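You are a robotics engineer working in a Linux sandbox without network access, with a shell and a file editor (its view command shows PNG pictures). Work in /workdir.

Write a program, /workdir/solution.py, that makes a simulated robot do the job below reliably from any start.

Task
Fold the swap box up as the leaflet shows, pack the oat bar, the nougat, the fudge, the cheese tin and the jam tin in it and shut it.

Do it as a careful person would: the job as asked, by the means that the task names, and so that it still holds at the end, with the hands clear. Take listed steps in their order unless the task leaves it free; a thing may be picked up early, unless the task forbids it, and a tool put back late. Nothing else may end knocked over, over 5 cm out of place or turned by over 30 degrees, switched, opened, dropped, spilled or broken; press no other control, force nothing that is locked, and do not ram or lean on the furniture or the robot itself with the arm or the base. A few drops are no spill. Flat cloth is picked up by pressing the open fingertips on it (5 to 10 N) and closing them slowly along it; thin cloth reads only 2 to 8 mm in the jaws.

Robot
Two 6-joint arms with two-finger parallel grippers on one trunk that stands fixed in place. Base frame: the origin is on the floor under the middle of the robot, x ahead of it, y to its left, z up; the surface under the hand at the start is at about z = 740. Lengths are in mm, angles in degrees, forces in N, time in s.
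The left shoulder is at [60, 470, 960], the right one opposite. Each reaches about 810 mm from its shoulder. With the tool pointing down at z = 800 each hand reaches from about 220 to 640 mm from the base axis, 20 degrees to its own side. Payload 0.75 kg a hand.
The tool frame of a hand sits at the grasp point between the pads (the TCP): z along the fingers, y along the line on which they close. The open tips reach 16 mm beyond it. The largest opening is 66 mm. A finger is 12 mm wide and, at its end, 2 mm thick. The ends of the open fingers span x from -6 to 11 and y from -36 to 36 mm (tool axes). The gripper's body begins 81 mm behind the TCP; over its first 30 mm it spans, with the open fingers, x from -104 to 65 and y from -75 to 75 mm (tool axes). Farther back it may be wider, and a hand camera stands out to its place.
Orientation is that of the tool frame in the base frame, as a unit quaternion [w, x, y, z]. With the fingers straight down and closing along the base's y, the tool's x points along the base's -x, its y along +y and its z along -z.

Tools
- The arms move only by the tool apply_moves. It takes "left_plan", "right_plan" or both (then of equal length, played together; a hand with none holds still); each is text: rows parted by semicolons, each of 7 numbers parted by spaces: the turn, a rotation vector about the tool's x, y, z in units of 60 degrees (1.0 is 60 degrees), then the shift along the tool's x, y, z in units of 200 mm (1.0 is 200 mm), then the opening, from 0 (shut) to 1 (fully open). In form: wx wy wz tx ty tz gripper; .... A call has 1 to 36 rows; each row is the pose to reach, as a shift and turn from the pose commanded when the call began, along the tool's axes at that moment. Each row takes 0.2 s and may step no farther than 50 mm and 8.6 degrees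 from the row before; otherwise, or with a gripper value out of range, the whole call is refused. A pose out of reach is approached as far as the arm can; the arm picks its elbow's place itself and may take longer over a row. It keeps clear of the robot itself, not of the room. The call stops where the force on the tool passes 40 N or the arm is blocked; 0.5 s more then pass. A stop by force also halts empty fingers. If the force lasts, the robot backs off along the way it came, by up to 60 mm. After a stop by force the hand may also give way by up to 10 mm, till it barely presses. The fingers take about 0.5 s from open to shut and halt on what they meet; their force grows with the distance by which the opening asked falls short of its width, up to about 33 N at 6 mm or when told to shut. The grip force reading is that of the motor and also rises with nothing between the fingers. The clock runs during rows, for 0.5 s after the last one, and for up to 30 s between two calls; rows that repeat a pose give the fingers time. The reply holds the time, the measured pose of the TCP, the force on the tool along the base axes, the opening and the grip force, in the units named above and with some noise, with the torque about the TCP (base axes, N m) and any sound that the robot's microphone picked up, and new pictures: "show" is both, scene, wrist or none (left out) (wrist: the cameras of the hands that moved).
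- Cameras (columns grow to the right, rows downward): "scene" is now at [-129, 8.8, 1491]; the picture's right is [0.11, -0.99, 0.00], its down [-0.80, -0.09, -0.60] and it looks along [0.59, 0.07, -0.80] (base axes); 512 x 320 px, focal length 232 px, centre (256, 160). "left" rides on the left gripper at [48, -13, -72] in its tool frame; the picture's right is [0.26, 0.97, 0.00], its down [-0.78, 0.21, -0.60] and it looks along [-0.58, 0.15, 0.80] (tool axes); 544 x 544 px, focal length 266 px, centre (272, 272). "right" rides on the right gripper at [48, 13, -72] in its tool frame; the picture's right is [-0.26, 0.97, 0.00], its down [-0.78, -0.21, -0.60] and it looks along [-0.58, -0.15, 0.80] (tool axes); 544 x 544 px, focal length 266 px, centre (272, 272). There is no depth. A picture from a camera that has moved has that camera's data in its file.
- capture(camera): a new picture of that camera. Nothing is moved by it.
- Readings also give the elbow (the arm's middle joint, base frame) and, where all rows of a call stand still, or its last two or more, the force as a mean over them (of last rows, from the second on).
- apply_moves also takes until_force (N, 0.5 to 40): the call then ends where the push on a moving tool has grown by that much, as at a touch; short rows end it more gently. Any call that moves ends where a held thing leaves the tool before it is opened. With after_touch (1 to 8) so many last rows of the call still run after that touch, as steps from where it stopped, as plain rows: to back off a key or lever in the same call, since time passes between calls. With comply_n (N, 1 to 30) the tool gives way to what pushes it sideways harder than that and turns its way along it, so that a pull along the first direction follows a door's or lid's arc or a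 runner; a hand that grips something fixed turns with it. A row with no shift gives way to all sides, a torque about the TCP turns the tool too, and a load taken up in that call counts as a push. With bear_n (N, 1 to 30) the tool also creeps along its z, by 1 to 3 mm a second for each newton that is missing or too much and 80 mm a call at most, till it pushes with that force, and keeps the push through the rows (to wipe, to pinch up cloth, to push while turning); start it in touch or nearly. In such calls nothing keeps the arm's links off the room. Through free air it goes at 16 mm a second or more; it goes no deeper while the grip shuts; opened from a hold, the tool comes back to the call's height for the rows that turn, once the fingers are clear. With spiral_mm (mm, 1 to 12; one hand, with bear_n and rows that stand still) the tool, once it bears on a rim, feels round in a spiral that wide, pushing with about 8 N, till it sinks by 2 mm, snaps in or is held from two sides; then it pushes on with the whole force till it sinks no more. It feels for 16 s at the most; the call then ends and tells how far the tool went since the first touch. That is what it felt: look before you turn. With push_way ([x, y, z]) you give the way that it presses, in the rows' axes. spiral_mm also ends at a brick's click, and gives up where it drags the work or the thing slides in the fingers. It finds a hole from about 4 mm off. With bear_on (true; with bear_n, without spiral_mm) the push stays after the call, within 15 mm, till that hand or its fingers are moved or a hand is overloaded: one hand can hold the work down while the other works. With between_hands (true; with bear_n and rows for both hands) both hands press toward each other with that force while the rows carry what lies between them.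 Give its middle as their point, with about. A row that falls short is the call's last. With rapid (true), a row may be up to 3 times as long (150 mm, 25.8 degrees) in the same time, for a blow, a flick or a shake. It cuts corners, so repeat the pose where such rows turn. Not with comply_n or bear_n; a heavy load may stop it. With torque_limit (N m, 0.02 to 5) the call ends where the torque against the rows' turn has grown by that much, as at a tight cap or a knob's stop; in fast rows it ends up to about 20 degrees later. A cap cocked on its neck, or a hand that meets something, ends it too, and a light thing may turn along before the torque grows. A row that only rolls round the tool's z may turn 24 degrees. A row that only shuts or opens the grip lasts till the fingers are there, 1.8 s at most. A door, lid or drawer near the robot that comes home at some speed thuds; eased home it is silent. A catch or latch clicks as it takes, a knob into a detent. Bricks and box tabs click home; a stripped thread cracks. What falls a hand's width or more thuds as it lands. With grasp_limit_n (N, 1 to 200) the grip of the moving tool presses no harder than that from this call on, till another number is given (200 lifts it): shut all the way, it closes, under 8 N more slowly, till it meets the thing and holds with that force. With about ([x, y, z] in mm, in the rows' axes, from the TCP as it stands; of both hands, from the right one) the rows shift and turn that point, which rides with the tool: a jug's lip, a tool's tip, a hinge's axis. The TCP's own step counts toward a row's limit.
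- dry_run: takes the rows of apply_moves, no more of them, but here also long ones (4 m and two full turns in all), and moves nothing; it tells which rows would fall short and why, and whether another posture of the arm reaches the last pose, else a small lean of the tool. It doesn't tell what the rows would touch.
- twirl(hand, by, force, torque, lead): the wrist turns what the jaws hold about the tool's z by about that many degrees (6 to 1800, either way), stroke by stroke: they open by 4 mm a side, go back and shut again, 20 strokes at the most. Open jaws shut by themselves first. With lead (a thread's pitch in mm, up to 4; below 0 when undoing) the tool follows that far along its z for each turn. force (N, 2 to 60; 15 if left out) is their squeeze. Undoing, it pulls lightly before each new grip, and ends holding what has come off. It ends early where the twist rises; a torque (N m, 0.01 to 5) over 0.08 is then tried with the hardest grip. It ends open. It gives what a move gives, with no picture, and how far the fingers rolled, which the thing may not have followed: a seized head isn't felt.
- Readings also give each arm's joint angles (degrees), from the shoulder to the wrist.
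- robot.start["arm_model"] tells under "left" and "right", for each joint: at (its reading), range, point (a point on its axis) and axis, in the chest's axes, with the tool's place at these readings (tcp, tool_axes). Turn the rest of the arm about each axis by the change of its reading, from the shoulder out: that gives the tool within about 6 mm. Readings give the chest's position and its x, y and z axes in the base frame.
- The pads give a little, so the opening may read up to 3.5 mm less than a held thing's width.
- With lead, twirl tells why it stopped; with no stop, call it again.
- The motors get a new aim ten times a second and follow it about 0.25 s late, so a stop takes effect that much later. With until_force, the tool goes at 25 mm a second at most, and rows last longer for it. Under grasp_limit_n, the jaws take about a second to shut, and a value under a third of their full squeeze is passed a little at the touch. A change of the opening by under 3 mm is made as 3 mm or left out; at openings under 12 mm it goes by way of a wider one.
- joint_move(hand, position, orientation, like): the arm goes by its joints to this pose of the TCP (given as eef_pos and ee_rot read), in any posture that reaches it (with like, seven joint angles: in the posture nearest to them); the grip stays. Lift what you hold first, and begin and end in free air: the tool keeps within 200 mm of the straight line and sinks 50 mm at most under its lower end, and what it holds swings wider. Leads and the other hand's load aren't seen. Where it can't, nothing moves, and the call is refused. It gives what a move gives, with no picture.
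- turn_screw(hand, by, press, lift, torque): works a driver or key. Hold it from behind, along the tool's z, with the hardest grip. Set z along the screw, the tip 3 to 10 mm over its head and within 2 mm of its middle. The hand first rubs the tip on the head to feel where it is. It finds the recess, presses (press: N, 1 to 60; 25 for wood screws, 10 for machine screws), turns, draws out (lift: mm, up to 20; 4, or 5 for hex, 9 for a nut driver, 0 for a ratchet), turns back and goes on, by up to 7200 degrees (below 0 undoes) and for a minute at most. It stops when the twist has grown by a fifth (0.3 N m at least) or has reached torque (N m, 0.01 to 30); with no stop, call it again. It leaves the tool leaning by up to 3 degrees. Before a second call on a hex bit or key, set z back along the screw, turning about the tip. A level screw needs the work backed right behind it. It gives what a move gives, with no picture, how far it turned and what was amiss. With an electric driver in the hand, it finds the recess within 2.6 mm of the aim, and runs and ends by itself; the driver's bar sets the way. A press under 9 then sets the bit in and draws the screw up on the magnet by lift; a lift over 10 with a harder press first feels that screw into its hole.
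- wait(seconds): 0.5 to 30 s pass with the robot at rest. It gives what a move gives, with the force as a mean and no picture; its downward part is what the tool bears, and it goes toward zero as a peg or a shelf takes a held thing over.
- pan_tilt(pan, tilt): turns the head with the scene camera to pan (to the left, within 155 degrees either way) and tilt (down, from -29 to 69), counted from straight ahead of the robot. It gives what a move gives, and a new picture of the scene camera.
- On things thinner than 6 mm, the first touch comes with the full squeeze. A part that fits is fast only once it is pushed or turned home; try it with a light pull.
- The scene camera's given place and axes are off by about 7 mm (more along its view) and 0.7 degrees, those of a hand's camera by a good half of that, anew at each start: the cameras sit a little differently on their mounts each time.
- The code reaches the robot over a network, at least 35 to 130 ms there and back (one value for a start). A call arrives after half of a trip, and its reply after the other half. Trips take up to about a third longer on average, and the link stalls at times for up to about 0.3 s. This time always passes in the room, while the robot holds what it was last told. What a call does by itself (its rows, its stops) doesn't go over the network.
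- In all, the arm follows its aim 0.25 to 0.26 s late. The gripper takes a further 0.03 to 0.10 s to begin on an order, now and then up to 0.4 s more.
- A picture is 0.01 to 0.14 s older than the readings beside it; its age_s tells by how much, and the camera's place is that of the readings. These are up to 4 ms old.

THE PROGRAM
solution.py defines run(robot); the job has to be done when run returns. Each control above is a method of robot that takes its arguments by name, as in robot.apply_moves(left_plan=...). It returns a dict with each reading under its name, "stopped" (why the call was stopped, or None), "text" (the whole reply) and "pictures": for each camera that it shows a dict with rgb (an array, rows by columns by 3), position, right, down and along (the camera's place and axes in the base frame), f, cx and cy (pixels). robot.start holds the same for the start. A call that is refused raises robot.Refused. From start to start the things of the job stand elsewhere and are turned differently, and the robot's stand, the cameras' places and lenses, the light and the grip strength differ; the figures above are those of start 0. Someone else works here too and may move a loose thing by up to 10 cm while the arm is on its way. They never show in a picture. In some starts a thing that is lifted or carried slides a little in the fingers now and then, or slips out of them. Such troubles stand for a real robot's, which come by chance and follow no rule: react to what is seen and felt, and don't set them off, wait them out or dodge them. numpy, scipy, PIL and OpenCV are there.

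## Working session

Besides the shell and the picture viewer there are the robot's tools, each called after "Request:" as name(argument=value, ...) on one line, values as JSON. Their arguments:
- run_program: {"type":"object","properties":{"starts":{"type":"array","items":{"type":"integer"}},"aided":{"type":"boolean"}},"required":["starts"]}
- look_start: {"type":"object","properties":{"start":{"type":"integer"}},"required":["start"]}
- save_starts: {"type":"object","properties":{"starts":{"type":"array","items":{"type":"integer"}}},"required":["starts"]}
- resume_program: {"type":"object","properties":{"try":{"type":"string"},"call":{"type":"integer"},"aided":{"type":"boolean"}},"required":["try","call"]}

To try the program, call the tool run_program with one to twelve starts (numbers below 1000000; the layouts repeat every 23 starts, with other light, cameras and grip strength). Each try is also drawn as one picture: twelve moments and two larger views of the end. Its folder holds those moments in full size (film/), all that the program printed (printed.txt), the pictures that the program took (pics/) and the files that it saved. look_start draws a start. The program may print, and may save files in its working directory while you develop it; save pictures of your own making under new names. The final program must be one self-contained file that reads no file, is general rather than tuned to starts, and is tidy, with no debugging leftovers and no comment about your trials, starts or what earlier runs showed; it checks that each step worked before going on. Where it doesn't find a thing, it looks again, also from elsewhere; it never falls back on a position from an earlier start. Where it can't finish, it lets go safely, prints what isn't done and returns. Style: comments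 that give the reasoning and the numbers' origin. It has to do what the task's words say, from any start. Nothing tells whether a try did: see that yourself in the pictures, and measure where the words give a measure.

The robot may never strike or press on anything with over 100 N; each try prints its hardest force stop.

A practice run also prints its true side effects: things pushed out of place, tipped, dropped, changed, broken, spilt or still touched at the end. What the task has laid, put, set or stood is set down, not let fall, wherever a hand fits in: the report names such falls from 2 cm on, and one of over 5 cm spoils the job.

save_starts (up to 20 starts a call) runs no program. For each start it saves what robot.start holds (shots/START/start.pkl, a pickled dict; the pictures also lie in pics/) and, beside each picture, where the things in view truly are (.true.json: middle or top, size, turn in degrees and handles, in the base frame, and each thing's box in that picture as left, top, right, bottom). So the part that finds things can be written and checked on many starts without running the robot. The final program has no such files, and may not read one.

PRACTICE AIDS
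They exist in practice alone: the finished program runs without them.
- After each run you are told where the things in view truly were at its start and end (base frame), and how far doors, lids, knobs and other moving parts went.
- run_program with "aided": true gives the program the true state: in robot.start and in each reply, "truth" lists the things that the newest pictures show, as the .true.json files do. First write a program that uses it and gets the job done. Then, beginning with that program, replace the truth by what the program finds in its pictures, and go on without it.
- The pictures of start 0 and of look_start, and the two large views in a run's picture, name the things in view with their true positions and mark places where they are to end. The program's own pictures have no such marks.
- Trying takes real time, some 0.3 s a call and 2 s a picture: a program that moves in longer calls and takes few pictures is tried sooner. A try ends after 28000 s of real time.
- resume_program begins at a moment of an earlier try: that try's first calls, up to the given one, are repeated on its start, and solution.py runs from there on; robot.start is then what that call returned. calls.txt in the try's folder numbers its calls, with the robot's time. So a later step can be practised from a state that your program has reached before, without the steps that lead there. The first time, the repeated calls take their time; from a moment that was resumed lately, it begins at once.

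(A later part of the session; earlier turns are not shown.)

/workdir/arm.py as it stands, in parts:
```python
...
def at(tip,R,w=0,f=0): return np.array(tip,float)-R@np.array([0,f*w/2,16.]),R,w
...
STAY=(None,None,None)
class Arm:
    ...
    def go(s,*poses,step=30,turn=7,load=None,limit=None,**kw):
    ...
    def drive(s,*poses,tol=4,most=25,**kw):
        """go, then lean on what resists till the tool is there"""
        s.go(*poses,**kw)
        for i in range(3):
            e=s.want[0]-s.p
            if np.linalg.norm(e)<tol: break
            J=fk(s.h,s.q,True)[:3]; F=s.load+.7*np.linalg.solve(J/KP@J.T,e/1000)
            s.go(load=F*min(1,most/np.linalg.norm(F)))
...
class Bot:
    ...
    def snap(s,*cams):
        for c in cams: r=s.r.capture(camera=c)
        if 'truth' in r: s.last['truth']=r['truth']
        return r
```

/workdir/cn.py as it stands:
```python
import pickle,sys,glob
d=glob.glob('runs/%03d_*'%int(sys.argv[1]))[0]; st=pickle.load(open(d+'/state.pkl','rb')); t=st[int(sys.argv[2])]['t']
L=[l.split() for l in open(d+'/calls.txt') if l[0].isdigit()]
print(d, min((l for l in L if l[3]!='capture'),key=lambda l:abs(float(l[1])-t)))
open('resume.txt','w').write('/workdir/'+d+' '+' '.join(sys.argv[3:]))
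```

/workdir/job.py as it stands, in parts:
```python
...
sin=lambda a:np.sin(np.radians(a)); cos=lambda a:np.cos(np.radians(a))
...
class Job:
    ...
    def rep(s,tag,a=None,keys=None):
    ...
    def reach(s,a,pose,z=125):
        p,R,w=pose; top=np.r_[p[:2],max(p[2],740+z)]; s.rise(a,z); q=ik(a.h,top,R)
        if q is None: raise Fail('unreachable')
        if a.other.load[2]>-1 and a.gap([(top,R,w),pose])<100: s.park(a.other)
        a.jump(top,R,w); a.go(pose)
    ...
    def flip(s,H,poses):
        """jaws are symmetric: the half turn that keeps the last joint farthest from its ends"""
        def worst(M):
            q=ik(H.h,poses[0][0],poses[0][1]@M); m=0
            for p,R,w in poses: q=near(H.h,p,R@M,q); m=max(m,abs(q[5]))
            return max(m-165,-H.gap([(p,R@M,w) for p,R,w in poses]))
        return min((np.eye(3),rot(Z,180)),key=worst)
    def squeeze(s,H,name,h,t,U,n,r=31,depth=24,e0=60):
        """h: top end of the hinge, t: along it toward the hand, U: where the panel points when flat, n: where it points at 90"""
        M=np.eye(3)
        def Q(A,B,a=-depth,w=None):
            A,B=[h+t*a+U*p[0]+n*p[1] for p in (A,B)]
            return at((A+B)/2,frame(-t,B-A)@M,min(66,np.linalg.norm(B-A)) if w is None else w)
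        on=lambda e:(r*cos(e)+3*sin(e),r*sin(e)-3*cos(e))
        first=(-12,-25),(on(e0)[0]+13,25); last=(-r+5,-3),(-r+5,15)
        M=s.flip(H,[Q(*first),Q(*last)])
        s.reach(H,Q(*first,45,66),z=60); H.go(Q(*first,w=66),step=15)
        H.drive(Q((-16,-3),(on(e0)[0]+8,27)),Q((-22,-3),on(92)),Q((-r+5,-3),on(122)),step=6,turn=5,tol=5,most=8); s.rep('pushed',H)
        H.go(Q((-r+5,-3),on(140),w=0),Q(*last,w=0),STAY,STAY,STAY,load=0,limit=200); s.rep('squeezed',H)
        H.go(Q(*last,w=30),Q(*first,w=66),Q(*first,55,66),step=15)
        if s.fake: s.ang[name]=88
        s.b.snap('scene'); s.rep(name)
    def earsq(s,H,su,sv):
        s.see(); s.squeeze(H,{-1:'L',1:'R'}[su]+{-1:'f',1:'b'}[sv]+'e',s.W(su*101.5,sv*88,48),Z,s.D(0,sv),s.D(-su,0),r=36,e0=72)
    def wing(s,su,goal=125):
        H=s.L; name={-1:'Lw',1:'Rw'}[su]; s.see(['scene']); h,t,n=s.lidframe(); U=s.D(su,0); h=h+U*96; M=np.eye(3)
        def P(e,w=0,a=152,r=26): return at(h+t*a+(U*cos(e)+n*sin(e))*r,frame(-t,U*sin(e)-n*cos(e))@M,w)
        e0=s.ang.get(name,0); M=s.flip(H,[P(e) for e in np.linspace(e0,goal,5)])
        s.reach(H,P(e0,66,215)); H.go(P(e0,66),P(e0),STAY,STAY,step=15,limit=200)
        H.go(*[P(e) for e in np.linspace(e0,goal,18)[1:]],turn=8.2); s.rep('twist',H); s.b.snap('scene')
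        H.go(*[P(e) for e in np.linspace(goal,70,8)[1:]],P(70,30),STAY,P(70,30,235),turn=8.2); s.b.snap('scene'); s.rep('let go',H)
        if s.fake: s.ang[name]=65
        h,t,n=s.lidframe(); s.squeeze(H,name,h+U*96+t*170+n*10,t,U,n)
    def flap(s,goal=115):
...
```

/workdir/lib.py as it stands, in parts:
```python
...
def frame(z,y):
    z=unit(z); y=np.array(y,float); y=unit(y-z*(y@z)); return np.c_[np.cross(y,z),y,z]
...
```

```bash
cd /workdir && python3 - <<'E'
s=open('job.py').read()
a=s.index("    def squeeze(s"); b=s.index("    def earsq(s")
s=s[:a]+'''    def squeeze(s,H,name,h,t,U,n,r=25,depth=28,e0=60,lean=12,off=0,out=0):
        """h: top end of the hinge, t: along it toward the hand, U: where the panel points when flat, n: where it points at 90"""
        M=np.eye(3)
        def Q(A,B,a=-depth,w=None,k=1,du=0,dn=off):
            A,B=[h+t*a+U*(p[0]+du)+n*(p[1]+dn) for p in (A,B)]
            return at((A+B)/2,frame(n*sin(lean*k)-t*cos(lean*k),B-A)@M,min(66,np.linalg.norm(B-A)) if w is None else w)
        on=lambda e:(r*cos(e)+3*sin(e),r*sin(e)-3*cos(e))
        first=(-10,-32),(on(e0)[0]+20,r-7); last=(-r,-3),(-r,15)
        M=s.flip(H,[Q(*first),Q(*last)])
        s.reach(H,Q(*first,45,66,du=out,dn=0),z=60); H.go(Q(*first,w=66,du=out,dn=0),Q(*first,w=66,dn=0),step=15); s.rep('in',H)
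        H.go(Q((-14,-5),(on(e0)[0]+18,r-3)),step=6,turn=5); s.rep('caught',H)
        H.drive(Q((-20,-5),on(92)),Q((-r,-3),on(125),k=.5),step=6,turn=5,tol=5,most=8); s.rep('pushed',H)
        H.go(Q((-r,-3),on(145),w=0,k=0),Q(*last,w=0,k=0),STAY,STAY,STAY,load=0,limit=200); s.rep('squeezed',H)
        H.go(Q(*last,w=30,k=0),Q((0,-30),(0,36),dn=0,k=0),Q((out,-30),(out,36),dn=0,k=0),Q((out,-30),(out,36),55,dn=0,k=0),step=15)
        if s.fake: s.ang[name]=88
        s.b.snap('scene'); s.rep(name)
'''+s[b:]
s=s.replace("r=36,e0=72)","r=34,e0=72,lean=0)").replace("s.squeeze(H,name,h+U*96+t*170+n*10,t,U,n)","s.squeeze(H,name,h+U*96+t*170,t,U,n,off=10,out=40)")
open('job.py','w').write(s)
E
python3 fake.py 0 2>&1 | tail -12; python3 cn.py 55 330 13
```

```text
  WARN call 20 {'hands': np.float64(1.0)}
  WARN call 21 {'hands': np.float64(3.0)}
== 12 @ 23
== 13 @ 42
== 14 @ 63
== 15 @ 83
  WARN call 87 {'hands': np.float64(19.0)}
  WARN left body near lid -18 at flapmax
  WARN left body near flap -16 at flapmax
  WARN left body near Rw -15 at flapmax
== 16 @ 88
calls 88 t 171.59999999999897
runs/055_start0 ['337', '604.8', 's', 'apply_moves']
```

Request:
resume_program(try="055_start0", call=337, aided=true)

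```text
start 0: the program crashed; ended at 647 s after 23 calls; force stops 0; side effects: swap box is still touched; swap box lid is still touched; swap box right dust is still touched; picture: runs/060_start0/film.png
truly, at the start (base frame, mm): swap box middle [438.0, 59.0, 741.0], turned 7.0 degrees; oat bar middle [308.0, -228.0, 749.0], turned -107.0 degrees; swap box inside top [438.0, 61.0, 743.0], turned 7.0 degrees; nougat middle [391.0, -214.0, 749.0], turned -106.0 degrees; fudge middle [455.0, -247.0, 748.0], turned -93.0 degrees; cheese tin middle [252.0, -349.0, 749.0], turned -81.0 degrees; jam tin middle [475.0, -328.0, 749.0], turned -88.0 degrees; swap box left side middle [313.0, 44.0, 741.0], turned to 0.0 degrees (shut 90.0, open 0.0); swap box left front ear middle [327.0, -73.0, 741.0], turned to -0.0 degrees (shut 90.0, open 0.0); swap box front wall middle [452.0, -56.0, 741.0], turned to -0.0 degrees (shut 90.0, open 0.0); swap box wall top middle [455.0, -84.0, 741.0], turned to -0.0 degrees (shut 90.0, open 0.0); swap box left back ear middle [299.0, 159.0, 741.0], turned to 0.0 degrees (shut 90.0, open 0.0); swap box inner wall middle [459.0, -111.0, 741.0], turned to 0.0 degrees (shut 90.0, open 0.0); swap box back wall middle [424.0, 175.0, 741.0], turned to -0.0 degrees (shut 90.0, open 0.0); swap box right side middle [563.0, 74.0, 741.0], turned to 0.0 degrees (shut 90.0, open 0.0); swap box right front ear middle [577.0, -42.0, 741.0], turned to -0.0 degrees (shut 90.0, open 0.0)
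truly, at the end (base frame, mm): swap box middle [366.0, 77.0, 741.0], turned -3.0 degrees; oat bar middle [308.0, -228.0, 749.0], turned -107.0 degrees; swap box inside top [366.0, 79.0, 743.0], turned -3.0 degrees; nougat middle [391.0, -214.0, 749.0], turned -106.0 degrees; cheese tin middle [252.0, -349.0, 749.0], turned -81.0 degrees; swap box right lid wing middle [457.0, 223.0, 858.0], turned to 133.0 degrees (shut 90.0, open 0.0); swap box back wall middle [371.0, 189.0, 755.0], turned to 34.3 degrees (shut 90.0, open 0.0); swap box right back ear middle [444.0, 162.0, 766.0], turned to 90.8 degrees (shut 90.0, open 0.0); swap box lid flap middle [375.0, 279.0, 949.0], turned to -8.7 degrees (shut 90.0, open 0.0); swap box left back ear middle [296.0, 167.0, 766.0], turned to 93.9 degrees (shut 90.0, open 0.0); swap box right side middle [468.0, 73.0, 766.0], turned to 90.5 degrees (shut 90.0, open 0.0); swap box left side middle [265.0, 82.0, 766.0], turned to 89.8 degrees (shut 90.0, open 0.0); swap box lid middle [374.0, 239.0, 850.0], turned to 35.6 degrees (shut 90.0, open 0.0); swap box inner wall middle [363.0, -7.0, 766.0], turned to 85.0 degrees (shut 90.0, open 0.0); swap box wall top middle [362.0, -11.0, 790.0], turned to 94.2 degrees (shut 90.0, open 0.0); swap box front wall middle [362.0, -14.0, 766.0], turned to 89.4 degrees (shut 90.0, open 0.0)
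truly, parts that move: swap box left side turns from 90 (shut) to 0 (open) degrees: 0 at the start, 0 to 89.8 on the way, 89.8 at the end; swap box left front ear turns from 90 (shut) to 0 (open) degrees: -0 at the start, -0 to 89.6 on the way, 89.6 at the end; swap box front wall turns from 90 (shut) to 0 (open) degrees: -0 at the start, -0 to 89.4 on the way, 89.4 at the end; swap box wall top turns from 90 (shut) to 0 (open) degrees: -0 at the start, -0 to 94.2 on the way, 94.2 at the end; swap box left back ear turns from 90 (shut) to 0 (open) degrees: 0 at the start, 0 to 94 on the way, 93.9 at the end; swap box inner wall turns from 90 (shut) to 0 (open) degrees: 0 at the start, 0 to 85 on the way, 85 at the end; swap box back wall turns from 90 (shut) to 0 (open) degrees: -0 at the start, -0 to 37 on the way, 34.3 at the end; swap box right side turns from 90 (shut) to 0 (open) degrees: 0 at the start, 0 to 90.6 on the way, 90.5 at the end
#340 twist e[ 1 -1 -1] F[10 -3  0] w2 box 368,74,-4 lid=36 Rw=124 flap=-24
#341 let go e[ 3  1 -2] F[ 1 -1 -5] w30 box 369,74,-4 lid=34 flap=-9
#344 in e[-1 -1  1] F[12 -1 -1] w66 box 369,75,-4 bw=34 Rw=63
#345 caught e[1 0 2] F[ 4 -1 -4] w54 box 369,75,-4 bw=37 lid=37
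#348 pushed e[0 0 1] F[10  0  0] w29 box 366,77,-3 bw=32 lid=44 Rw=126
#349 squeezed e[3 5 1] F[11 -2  0] w6 box 366,77,-3 bw=36 lid=38 Rw=172
  ! 350 left hand out of reach, approached as far as the arm can: row 1 (row 1: the arm can't take that pose from this posture; short by 0.0 mm and 3.0 degree
Traceback (most recent call last):
  File "solution.py", line 14, in run
    f()
    ~^^
  File "solution.py", line 9, in s14
    def s14(): j.hold(*H3,force=22,z=14); j.wing(1)
                                          ~~~~~~^^^
  File "/workdir/job.py", line 240, in wing
    h,t,n=s.lidframe(); s.squeeze(H,name,h+U*96+t*170,t,U,n,off=10,out=40)
                        ~~~~~~~~~^^^^^^^^^^^^^^^^^^^^^^^^^^^^^^^^^^^^^^^^^
  File "/workdir/job.py", line 227, in squeeze
    H.go(Q(*last,w=30,k=0),Q((0,-30),(0,36),dn=0,k=0),Q((out,-30),(out,36),dn=0,k=0),Q((out,-30),(out,36),55,dn=0,k=0),step=15)
    ~~~~^^^^^^^^^^^^^^^^^^^^^^^^^^^^^^^^^^^^^^^^^^^^^^^^^^^^^^^^^^^^^^^^^^^^^^^^^^^^^^^^^^^^^^^^^^^^^^^^^^^^^^^^^^^^^^^^^^^^^^^
  File "/workdir/arm.py", line 62, in go
    s.b.call('apply_moves',**kw)
    ~~~~~~~~^^^^^^^^^^^^^^^^^^^^
  File "/workdir/arm.py", line 105, in call
    s.L.reset(); s.R.reset(); s.save(); raise Fail('stopped')
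                                        ^^^^^^^^^^^^^^^^^^^^^
arm.Fail: stopped
```

```bash
cd /workdir; ls; wc -l *.py
```

```text
__pycache__
arm.py
chain.py
cn.py
ctl.py
fake.py
fit.py
geo.py
hist.py
job.py
lib.py
lidh.py
model.py
mont.py
old
opt.py
pics
resume.txt
runs
shots
solution.py
start0
vis.py
  112 arm.py
   27 chain.py
    5 cn.py
  112 ctl.py
   55 fake.py
   27 fit.py
   16 geo.py
   10 hist.py
  251 job.py
  120 lib.py
   11 lidh.py
   32 model.py
   14 mont.py
   28 opt.py
   15 solution.py
   24 vis.py
  859 total
```

```bash
cd /workdir; cat lib.py arm.py
```

```text
import numpy as np, cv2, pickle
from scipy.spatial.transform import Rotation as Rot
np.set_printoptions(precision=1,suppress=True,linewidth=200)
def q2R(q): return Rot.from_quat([q[1],q[2],q[3],q[0]]).as_matrix()
def R2q(R):
    q=Rot.from_matrix(R).as_quat(); return [q[3],q[0],q[1],q[2]]
def unit(v): v=np.array(v,float); return v/np.linalg.norm(v)
def rot(ax,deg): return Rot.from_rotvec(unit(ax)*np.radians(deg)).as_matrix()
def frame(z,y):
    z=unit(z); y=np.array(y,float); y=unit(y-z*(y@z)); return np.c_[np.cross(y,z),y,z]
DOWN=frame([0,0,-1],[0,1,0])
class Bot:
    def __init__(s,robot):
        s.r=robot; s.last=robot.start
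        s.cmd={h:[s.pos(h),s.R(h)] for h in('left','right')}
        s.grip={h:min(1,s.last[h+'_grip_width']/66) for h in('left','right')}
    def pos(s,h): return np.array(s.last[h+'_eef_pos'],float)
    def R(s,h): return q2R(s.last[h+'_ee_rot'])
    def F(s,h): return np.array(s.last[h+'_force'],float)
    def rows(s,h,path):
        p0,R0=s.cmd[h]; out=[]
        for p,R,g in path:
            w=np.degrees(Rot.from_matrix(R0.T@R).as_rotvec())/60; t=R0.T@(p-p0)/200
            out.append(' '.join('%.5f'%v for v in [*w,*t,g]))
        return ';'.join(out)
    def interp(s,h,wps,step=40,ang=8,n=None):
        p0,R0=s.cmd[h]; g0=s.grip[h]; path=[]
        for p,R,g in wps:
            p=p0 if p is None else np.array(p,float); R=R0 if R is None else R; g=g0 if g is None else g
            rv=Rot.from_matrix(R0.T@R).as_rotvec()
            k=n or max(1,int(np.ceil(max(np.linalg.norm(p-p0)/step,np.degrees(np.linalg.norm(rv))/ang))))
            for i in range(1,k+1): path.append((p0+(p-p0)*i/k,R0@Rot.from_rotvec(rv*i/k).as_matrix(),g))
            p0,R0,g0=p,R,g
        return path
    def play(s,paths,show=None,**kw):
        n=max(len(p) for p in paths.values())
        paths={h:p+[p[-1]]*(n-len(p)) for h,p in paths.items()}
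        for a in range(0,n,36):
            args={h+'_plan':s.rows(h,p[a:a+36]) for h,p in paths.items()}
            if show and a+36>=n: args['show']=show
            s.last=s.r.apply_moves(**args,**kw)
            for h,p in paths.items():
                e=p[a:a+36][-1]; s.cmd[h]=[e[0],e[1]]; s.grip[h]=e[2]
            if s.last['stopped']:
                print('STOPPED',s.last['stopped'])
                for h in paths: s.cmd[h]=[s.pos(h),s.R(h)]
                break
        return s.last
    def go(s,h,p=None,R=None,g=None,step=40,ang=8,**kw):
        return s.play({h:s.interp(h,[(p,R,g)],step,ang)},**kw)
    def rep(s,h,tag=''):
        print(tag,h,'t',s.last['t'],'pos',s.pos(h),'err',s.pos(h)-s.cmd[h][0],'rerr',np.degrees(Rot.from_matrix(s.R(h)@s.cmd[h][1].T).as_rotvec()),'F',s.F(h),'w',s.last[h+'_grip_width'],s.last[h+'_grip_force'],'J',s.last[h+'_joint angles'])
def camR(h,look,up):
    """tool orientation so the hand camera looks along `look` with picture-up toward `up`"""
    sg=1 if h=='left' else -1
    C=np.c_[[0.26*sg,0.97,0],[-0.78,0.21*sg,-0.6],[-0.58,0.15*sg,0.8]]
    U,_,V=np.linalg.svd(C); C=U@V
    a=unit(look); d=-np.array(up,float); d=unit(d-a*(a@d))
    return np.c_[np.cross(d,a),d,a]@C.T
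def campos(h): return np.array([48,-13 if h=='left' else 13,-72.])
SIDE={'left':1,'right':-1}
L1,L2,L3,OFF=305.94,300.,200.,11.31
def ik(h,p,R,flip=False):
    """joint angles (deg): yaw(left +), shoulder, elbow, roll, pitch, twist; None if out of reach"""
    w=np.array(p)-R[:,2]*L3-[60,470*SIDE[h],960]
    r=np.hypot(w[0],w[1]); az=np.arctan2(w[1],w[0]); d=np.hypot(r,w[2])
    if d>L1+L2-.5 or d<60: return None
    a=np.arccos((L1**2+d*d-L2**2)/(2*L1*d)); up=np.arctan2(w[2],r)+a
    j2=90-np.degrees(up)-OFF
    el=np.degrees(np.arctan2(w[2]-L1*np.sin(up),r-L1*np.cos(up))); j4=90-j2-el
    B=rot([0,0,1],np.degrees(az))@rot([0,1,0],-el)
    M=B.T@R@np.array([[0,0,-1],[0,1,0],[1,0,0]])@rot([1,0,0],0)
    M=B.T@np.c_[R[:,2],R[:,1],-R[:,0]]
    j5,j6,j7=Rot.from_matrix(M).as_euler('XYX',degrees=True)
    if flip: j5,j6,j7=(j5+360)%360-180,-j6,(j7+360)%360-180
    return np.array([np.degrees(az),j2,j4,j5,j6,j7])
def margin(h,p,R):
    j=ik(h,p,R)
    if j is None: return -99
    return min(65-j[1],j[2]-14,120-j[4],170-abs(j[5]))

def extra(r):
    return ' | '.join(l for l in r['text'].split('\n') if not l.startswith(('t:','left_','right_','chest','head','left joints','right joints','stops so')))
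SH={'left side':'Ls','right side':'Rs','left front ear':'Lfe','right front ear':'Rfe','left back ear':'Lbe','right back ear':'Rbe','front wall':'fw','wall top':'wt','inner wall':'iw','back wall':'bw','lid':'lid','lid flap':'flap','left lid wing':'Lw','right lid wing':'Rw'}
def tr(r):
    o=[]
    for t in r.get('truth') or []:
        n=t['name']
        if n=='swap box': o.insert(0,f"box{[int(v) for v in t['centre']]}y{t['yaw']:.0f}t{t['tilt']:.0f}")
        elif n[9:] in SH and 'now' in t and abs(t["now"])>.7: o.append(f"{SH[n[9:]]}={t[chr(110)+chr(111)+chr(119)]:.0f}")
    return ' '.join(o)
def tipto(tip,R,g=0,f=0):
    """TCP for a fingertip at tip: f=+-1 picks a finger of the open hand"""
    return np.array(tip,float)-R@np.array([0,f*33*g,16.])
def fk(h,q,jac=False):
    S=np.array([60,470*SIDE[h],960.]); B0=rot([0,0,1],q[0]); a=np.radians(q[1]+OFF)
    E=S+B0@np.array([np.sin(a),0,np.cos(a)])*L1
    B=B0@rot([0,1,0],q[1]+q[2]-90); Wp=E+B[:,0]*L2
    B5=B@rot([1,0,0],q[3]); M=B5@rot([0,1,0],q[4])@rot([1,0,0],q[5])
    R=np.c_[-M[:,2],M[:,1],M[:,0]]; p=Wp+R[:,2]*L3
    if not jac: return p,R
    ax=[np.array([0,0,1.]),B0[:,1],B0[:,1],B[:,0],B5[:,1],R[:,2]]; pt=[S,S,E,Wp,Wp,Wp]
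    return np.array([np.r_[np.cross(x,p-o)/1000,x] for x,o in zip(ax,pt)]).T
def boxpose(r):
    """origin and yaw matrix from the truth (dev only)"""
    T={t['name']:t for t in r['truth']}; t=T['swap box']
    c=np.array(t['centre'][:2]); yaw=t['yaw']
    P={'left side':(-101.5,0),'right side':(101.5,0),'front wall':(0,-91.5),'back wall':(0,91.5)}
    A=[(0,0)];Bq=[c]
    for k,v in P.items():
        if 'swap box '+k in T: A.append(v); Bq.append(T['swap box '+k]['pivot'][:2])
    if len(A)>2:
        A=np.array(A,float);Bq=np.array(Bq,float); a=A-A.mean(0); q=Bq-Bq.mean(0)
        y2=np.degrees(np.arctan2((a[:,0]*q[:,1]-a[:,1]*q[:,0]).sum(),(a*q).sum())); yaw=np.clip(y2,yaw-.5,yaw+.5)
        c=Bq.mean(0)-rot([0,0,1],yaw)[:2,:2]@A.mean(0)
    return np.r_[c,740.],rot([0,0,1],yaw)
def hinge(r,k):
    for t in r.get('truth') or []:
        if SH.get(t['name'][9:])==k: return t['now']
    return np.nan
from lib import *
import copy,geo
Z=np.array([0,0,1.])
LAG_UP=np.array([-.13,.25,-.04,-.23,-.24,-.23]); LAG_DN=np.array([.12,1.68,.92,.23,.27,.25])
KP=np.array([60,400,400,90,150,60.])
class Fail(Exception): pass
def lag(q,d,press=0):
    re=np.sin(np.radians(q[1]+OFF))*1.02; rw=np.sin(np.radians(q[1]+q[2]))
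    up=LAG_UP.copy(); dn=LAG_DN.copy(); up[1]=.2+.1*re; dn[1]=.07+1.35*re+1.13*rw; dn[2]=.07+.9*rw
    dn[1:3]=up[1:3]+(dn-up)[1:3]*np.clip(1-press/22,0,1)
    return (up+dn)/2+(up-dn)/2*d
def near(h,p,R,q0):
    best=None
    for f in (False,True):
        q=ik(h,p,R,f)
        if q is None: raise Fail(f'unreachable {h} {p}')
        q[[3,5]]+=360*np.round((q0[[3,5]]-q[[3,5]])/360)
        if best is None or np.abs(q-q0).sum()<np.abs(best-q0).sum(): best=q
    return best
def at(tip,R,w=0,f=0): return np.array(tip,float)-R@np.array([0,f*w/2,16.]),R,w
def between(a,b,step,turn):
    rv=Rot.from_matrix(a[1].T@b[1]).as_rotvec()
    n=max(1,int(np.ceil(max(np.linalg.norm(b[0]-a[0])/step,np.degrees(np.linalg.norm(rv))/turn))))
    return [(a[0]+(b[0]-a[0])*k/n,a[1]@Rot.from_rotvec(rv*k/n).as_matrix(),a[2]+(b[2]-a[2])*k/n if n>1 and b[2]>0 else b[2]) for k in range(1,n+1)]
STAY=(None,None,None)
class Arm:
    def __init__(s,bot,h): s.b=bot; s.h=h; s.limit=200; s.reset(); s.way=np.zeros(6)
    def reset(s): s.want=s.cmd=(s.p,s.R,min(66,s.w)); s.load=np.zeros(3)
    p=property(lambda s:np.array(s.b.last[s.h+'_eef_pos'],float))
    R=property(lambda s:q2R(s.b.last[s.h+'_ee_rot']))
    F=property(lambda s:np.array(s.b.last[s.h+'_force'],float))
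    w=property(lambda s:s.b.last[s.h+'_grip_width'])
    def tip(s,f=0): return s.p+s.R@[0,f*s.w/2,16]
    @property
    def q(s):
        j=s.b.last[s.h+'_joint angles']; k=-SIDE[s.h]
        return near(s.h,s.p,s.R,np.array([k*j[0],j[1],j[3],k*j[4],j[5],k*j[6]]))
    def go(s,*poses,step=30,turn=7,load=None,limit=None,**kw):
        path=[s.want]
        for pose in poses or [STAY]:
            path+=between(path[-1],[o if n is None else n for o,n in zip(path[-1],pose)],step,turn)
        load=s.load if load is None else np.array(load,float)+np.zeros(3)
        ramp=3 if np.abs(load-s.load).max()>3 else 1
        path=path[1:]+[path[-1]]*(ramp+1-len(path))
        if s.gap(path)<min(0,s.gap([s.want])-2): raise Fail('hands')
        q0=near(s.h,*s.want[:2],s.q); cmds=[s.cmd]; lim=None; way=s.way
        for i,(p,R,w) in enumerate(path):
            q=near(s.h,p,R,q0); way=np.clip(way+(q-q0)/.15,-1,1); q0=q
            F=s.load+(load-s.load)*min(1,(i+1)/ramp)
            aim=lambda F:q-lag(q,way,-F[2])+np.degrees(fk(s.h,q,True)[:3].T@F/KP)
            qc=aim(F); pc,Rc=fk(s.h,qc); dz=0
            if 'bear_n' in kw: dz=pc[2]-fk(s.h,aim(np.r_[F[:2],s.load[2]]))[0][2]
            if qc[1]>67 or qc[2]<13 or abs(qc[5])>170 or abs(qc[3])>170 or qc[4]>121: lim=qc
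            cmds+=between(cmds[-1],(pc-Z*dz,Rc,w),48,8.4)
        if lim is not None: print('WARN LIMIT',s.b.n,s.h,lim)
        s.want=path[-1]; s.load=load; s.way=way
        if limit: kw['grasp_limit_n']=s.limit=limit
        for i in range(1,len(cmds),36):
            p0,R0,_=s.cmd; part=cmds[i:i+36]; s.cmd=part[-1]
            if 'bear_n' in kw: kw['push_way']=list(R0.T@-Z)
            kw[s.h+'_plan']=';'.join(' '.join('%.5f'%v for v in [*np.degrees(Rot.from_matrix(R0.T@R).as_rotvec())/60,*R0.T@(p-p0)/200,np.clip(w/66,0,1)]) for p,R,w in part)
            s.b.call('apply_moves',**kw)
        if 'bear_n' in kw: s.cmd=(s.cmd[0]+Z*dz,*s.cmd[1:]); s.sync()
        s.b.save()
    other=property(lambda s:s.b.R if s is s.b.L else s.b.L)
    def gap(s,path):
        o=s.other; O=geo.spheres(o.h,o.p,o.R,o.w/66)
        return min(geo.gap(geo.spheres(s.h,p,R,w/66),O) for p,R,w in path)
    def sync(s):
        d=Z*(s.p[2]-s.want[0][2]); s.want=(s.want[0]+d,*s.want[1:]); s.cmd=(s.cmd[0]+d,*s.cmd[1:])
    def bear(s,n,*poses,side=0,settle=6,**kw):
        s.go(*poses,*[STAY]*settle,load=np.array(side)-Z*n,bear_n=n,**kw)
    def land(s,n=4):
        for i in range(5):
            z=s.p[2]; s.bear(n,settle=9 if i==0 else 4)
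            if abs(s.p[2]-z)<.3: return
    def drive(s,*poses,tol=4,most=25,**kw):
        """go, then lean on what resists till the tool is there"""
        s.go(*poses,**kw)
        for i in range(3):
            e=s.want[0]-s.p
            if np.linalg.norm(e)<tol: break
            J=fk(s.h,s.q,True)[:3]; F=s.load+.7*np.linalg.solve(J/KP@J.T,e/1000)
            s.go(load=F*min(1,most/np.linalg.norm(F)))
    def by(s,d,**kw): s.go((s.want[0]+d,None,None),**kw)
    def jump(s,p,R,w=None):
        q1=ik(s.h,p,R); q0=near(s.h,*s.want[:2],s.q)
        if q1 is None: raise Fail('unreachable')
        n=int(np.abs(q1-q0).max()/15)+1; low=min(p[2],s.want[0][2]); way=[fk(s.h,q0+(q1-q0)*k/n) for k in range(1,n+1)]
        s.go(*[(np.r_[a[:2],max(a[2],low)],b,w) for a,b in way],step=45,turn=8,load=0)
        s.cmd=(s.cmd[0]+s.p-s.want[0],*s.cmd[1:])
class Bot:
    def __init__(s,robot):
        s.n=0; s.r=robot; s.last=robot.start; s.L=Arm(s,'left'); s.R=Arm(s,'right'); s.hist={}; s.mem={}
        if robot.start['t']>0:
            rs=open('/workdir/resume.txt').read().split(); st=pickle.load(open(rs[0]+'/state.pkl','rb'))
            k=min(st,key=lambda k:abs(st[k]['t']-robot.start['t'])); s.n=k
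            for a in (s.L,s.R): a.want,a.cmd,a.way,a.load=st[k][a.h]
            s.hist={i:v for i,v in st.items() if i<=k}; s.mem=copy.deepcopy(st[k]['mem'])
            if rs[1:]: s.mem['done']=float(rs[1])
    def call(s,name,**kw):
        s.last=getattr(s.r,name)(**kw); s.n+=1
        if extra(s.last): print('  !',s.n,extra(s.last)[:150])
        if s.last['stopped'] or 'out of reach' in s.last['text']:
            s.L.reset(); s.R.reset(); s.save(); raise Fail('stopped')
    def save(s):
        s.hist[s.n]=copy.deepcopy({'t':s.last['t'],'mem':s.mem,'read':{k:v for k,v in s.last.items() if k not in('pictures','text')},**{a.h:(a.want,a.cmd,a.way,a.load) for a in(s.L,s.R)}})
        pickle.dump(s.hist,open('state.pkl','wb'))
    def snap(s,*cams):
        for c in cams: r=s.r.capture(camera=c)
        if 'truth' in r: s.last['truth']=r['truth']
        return r
```

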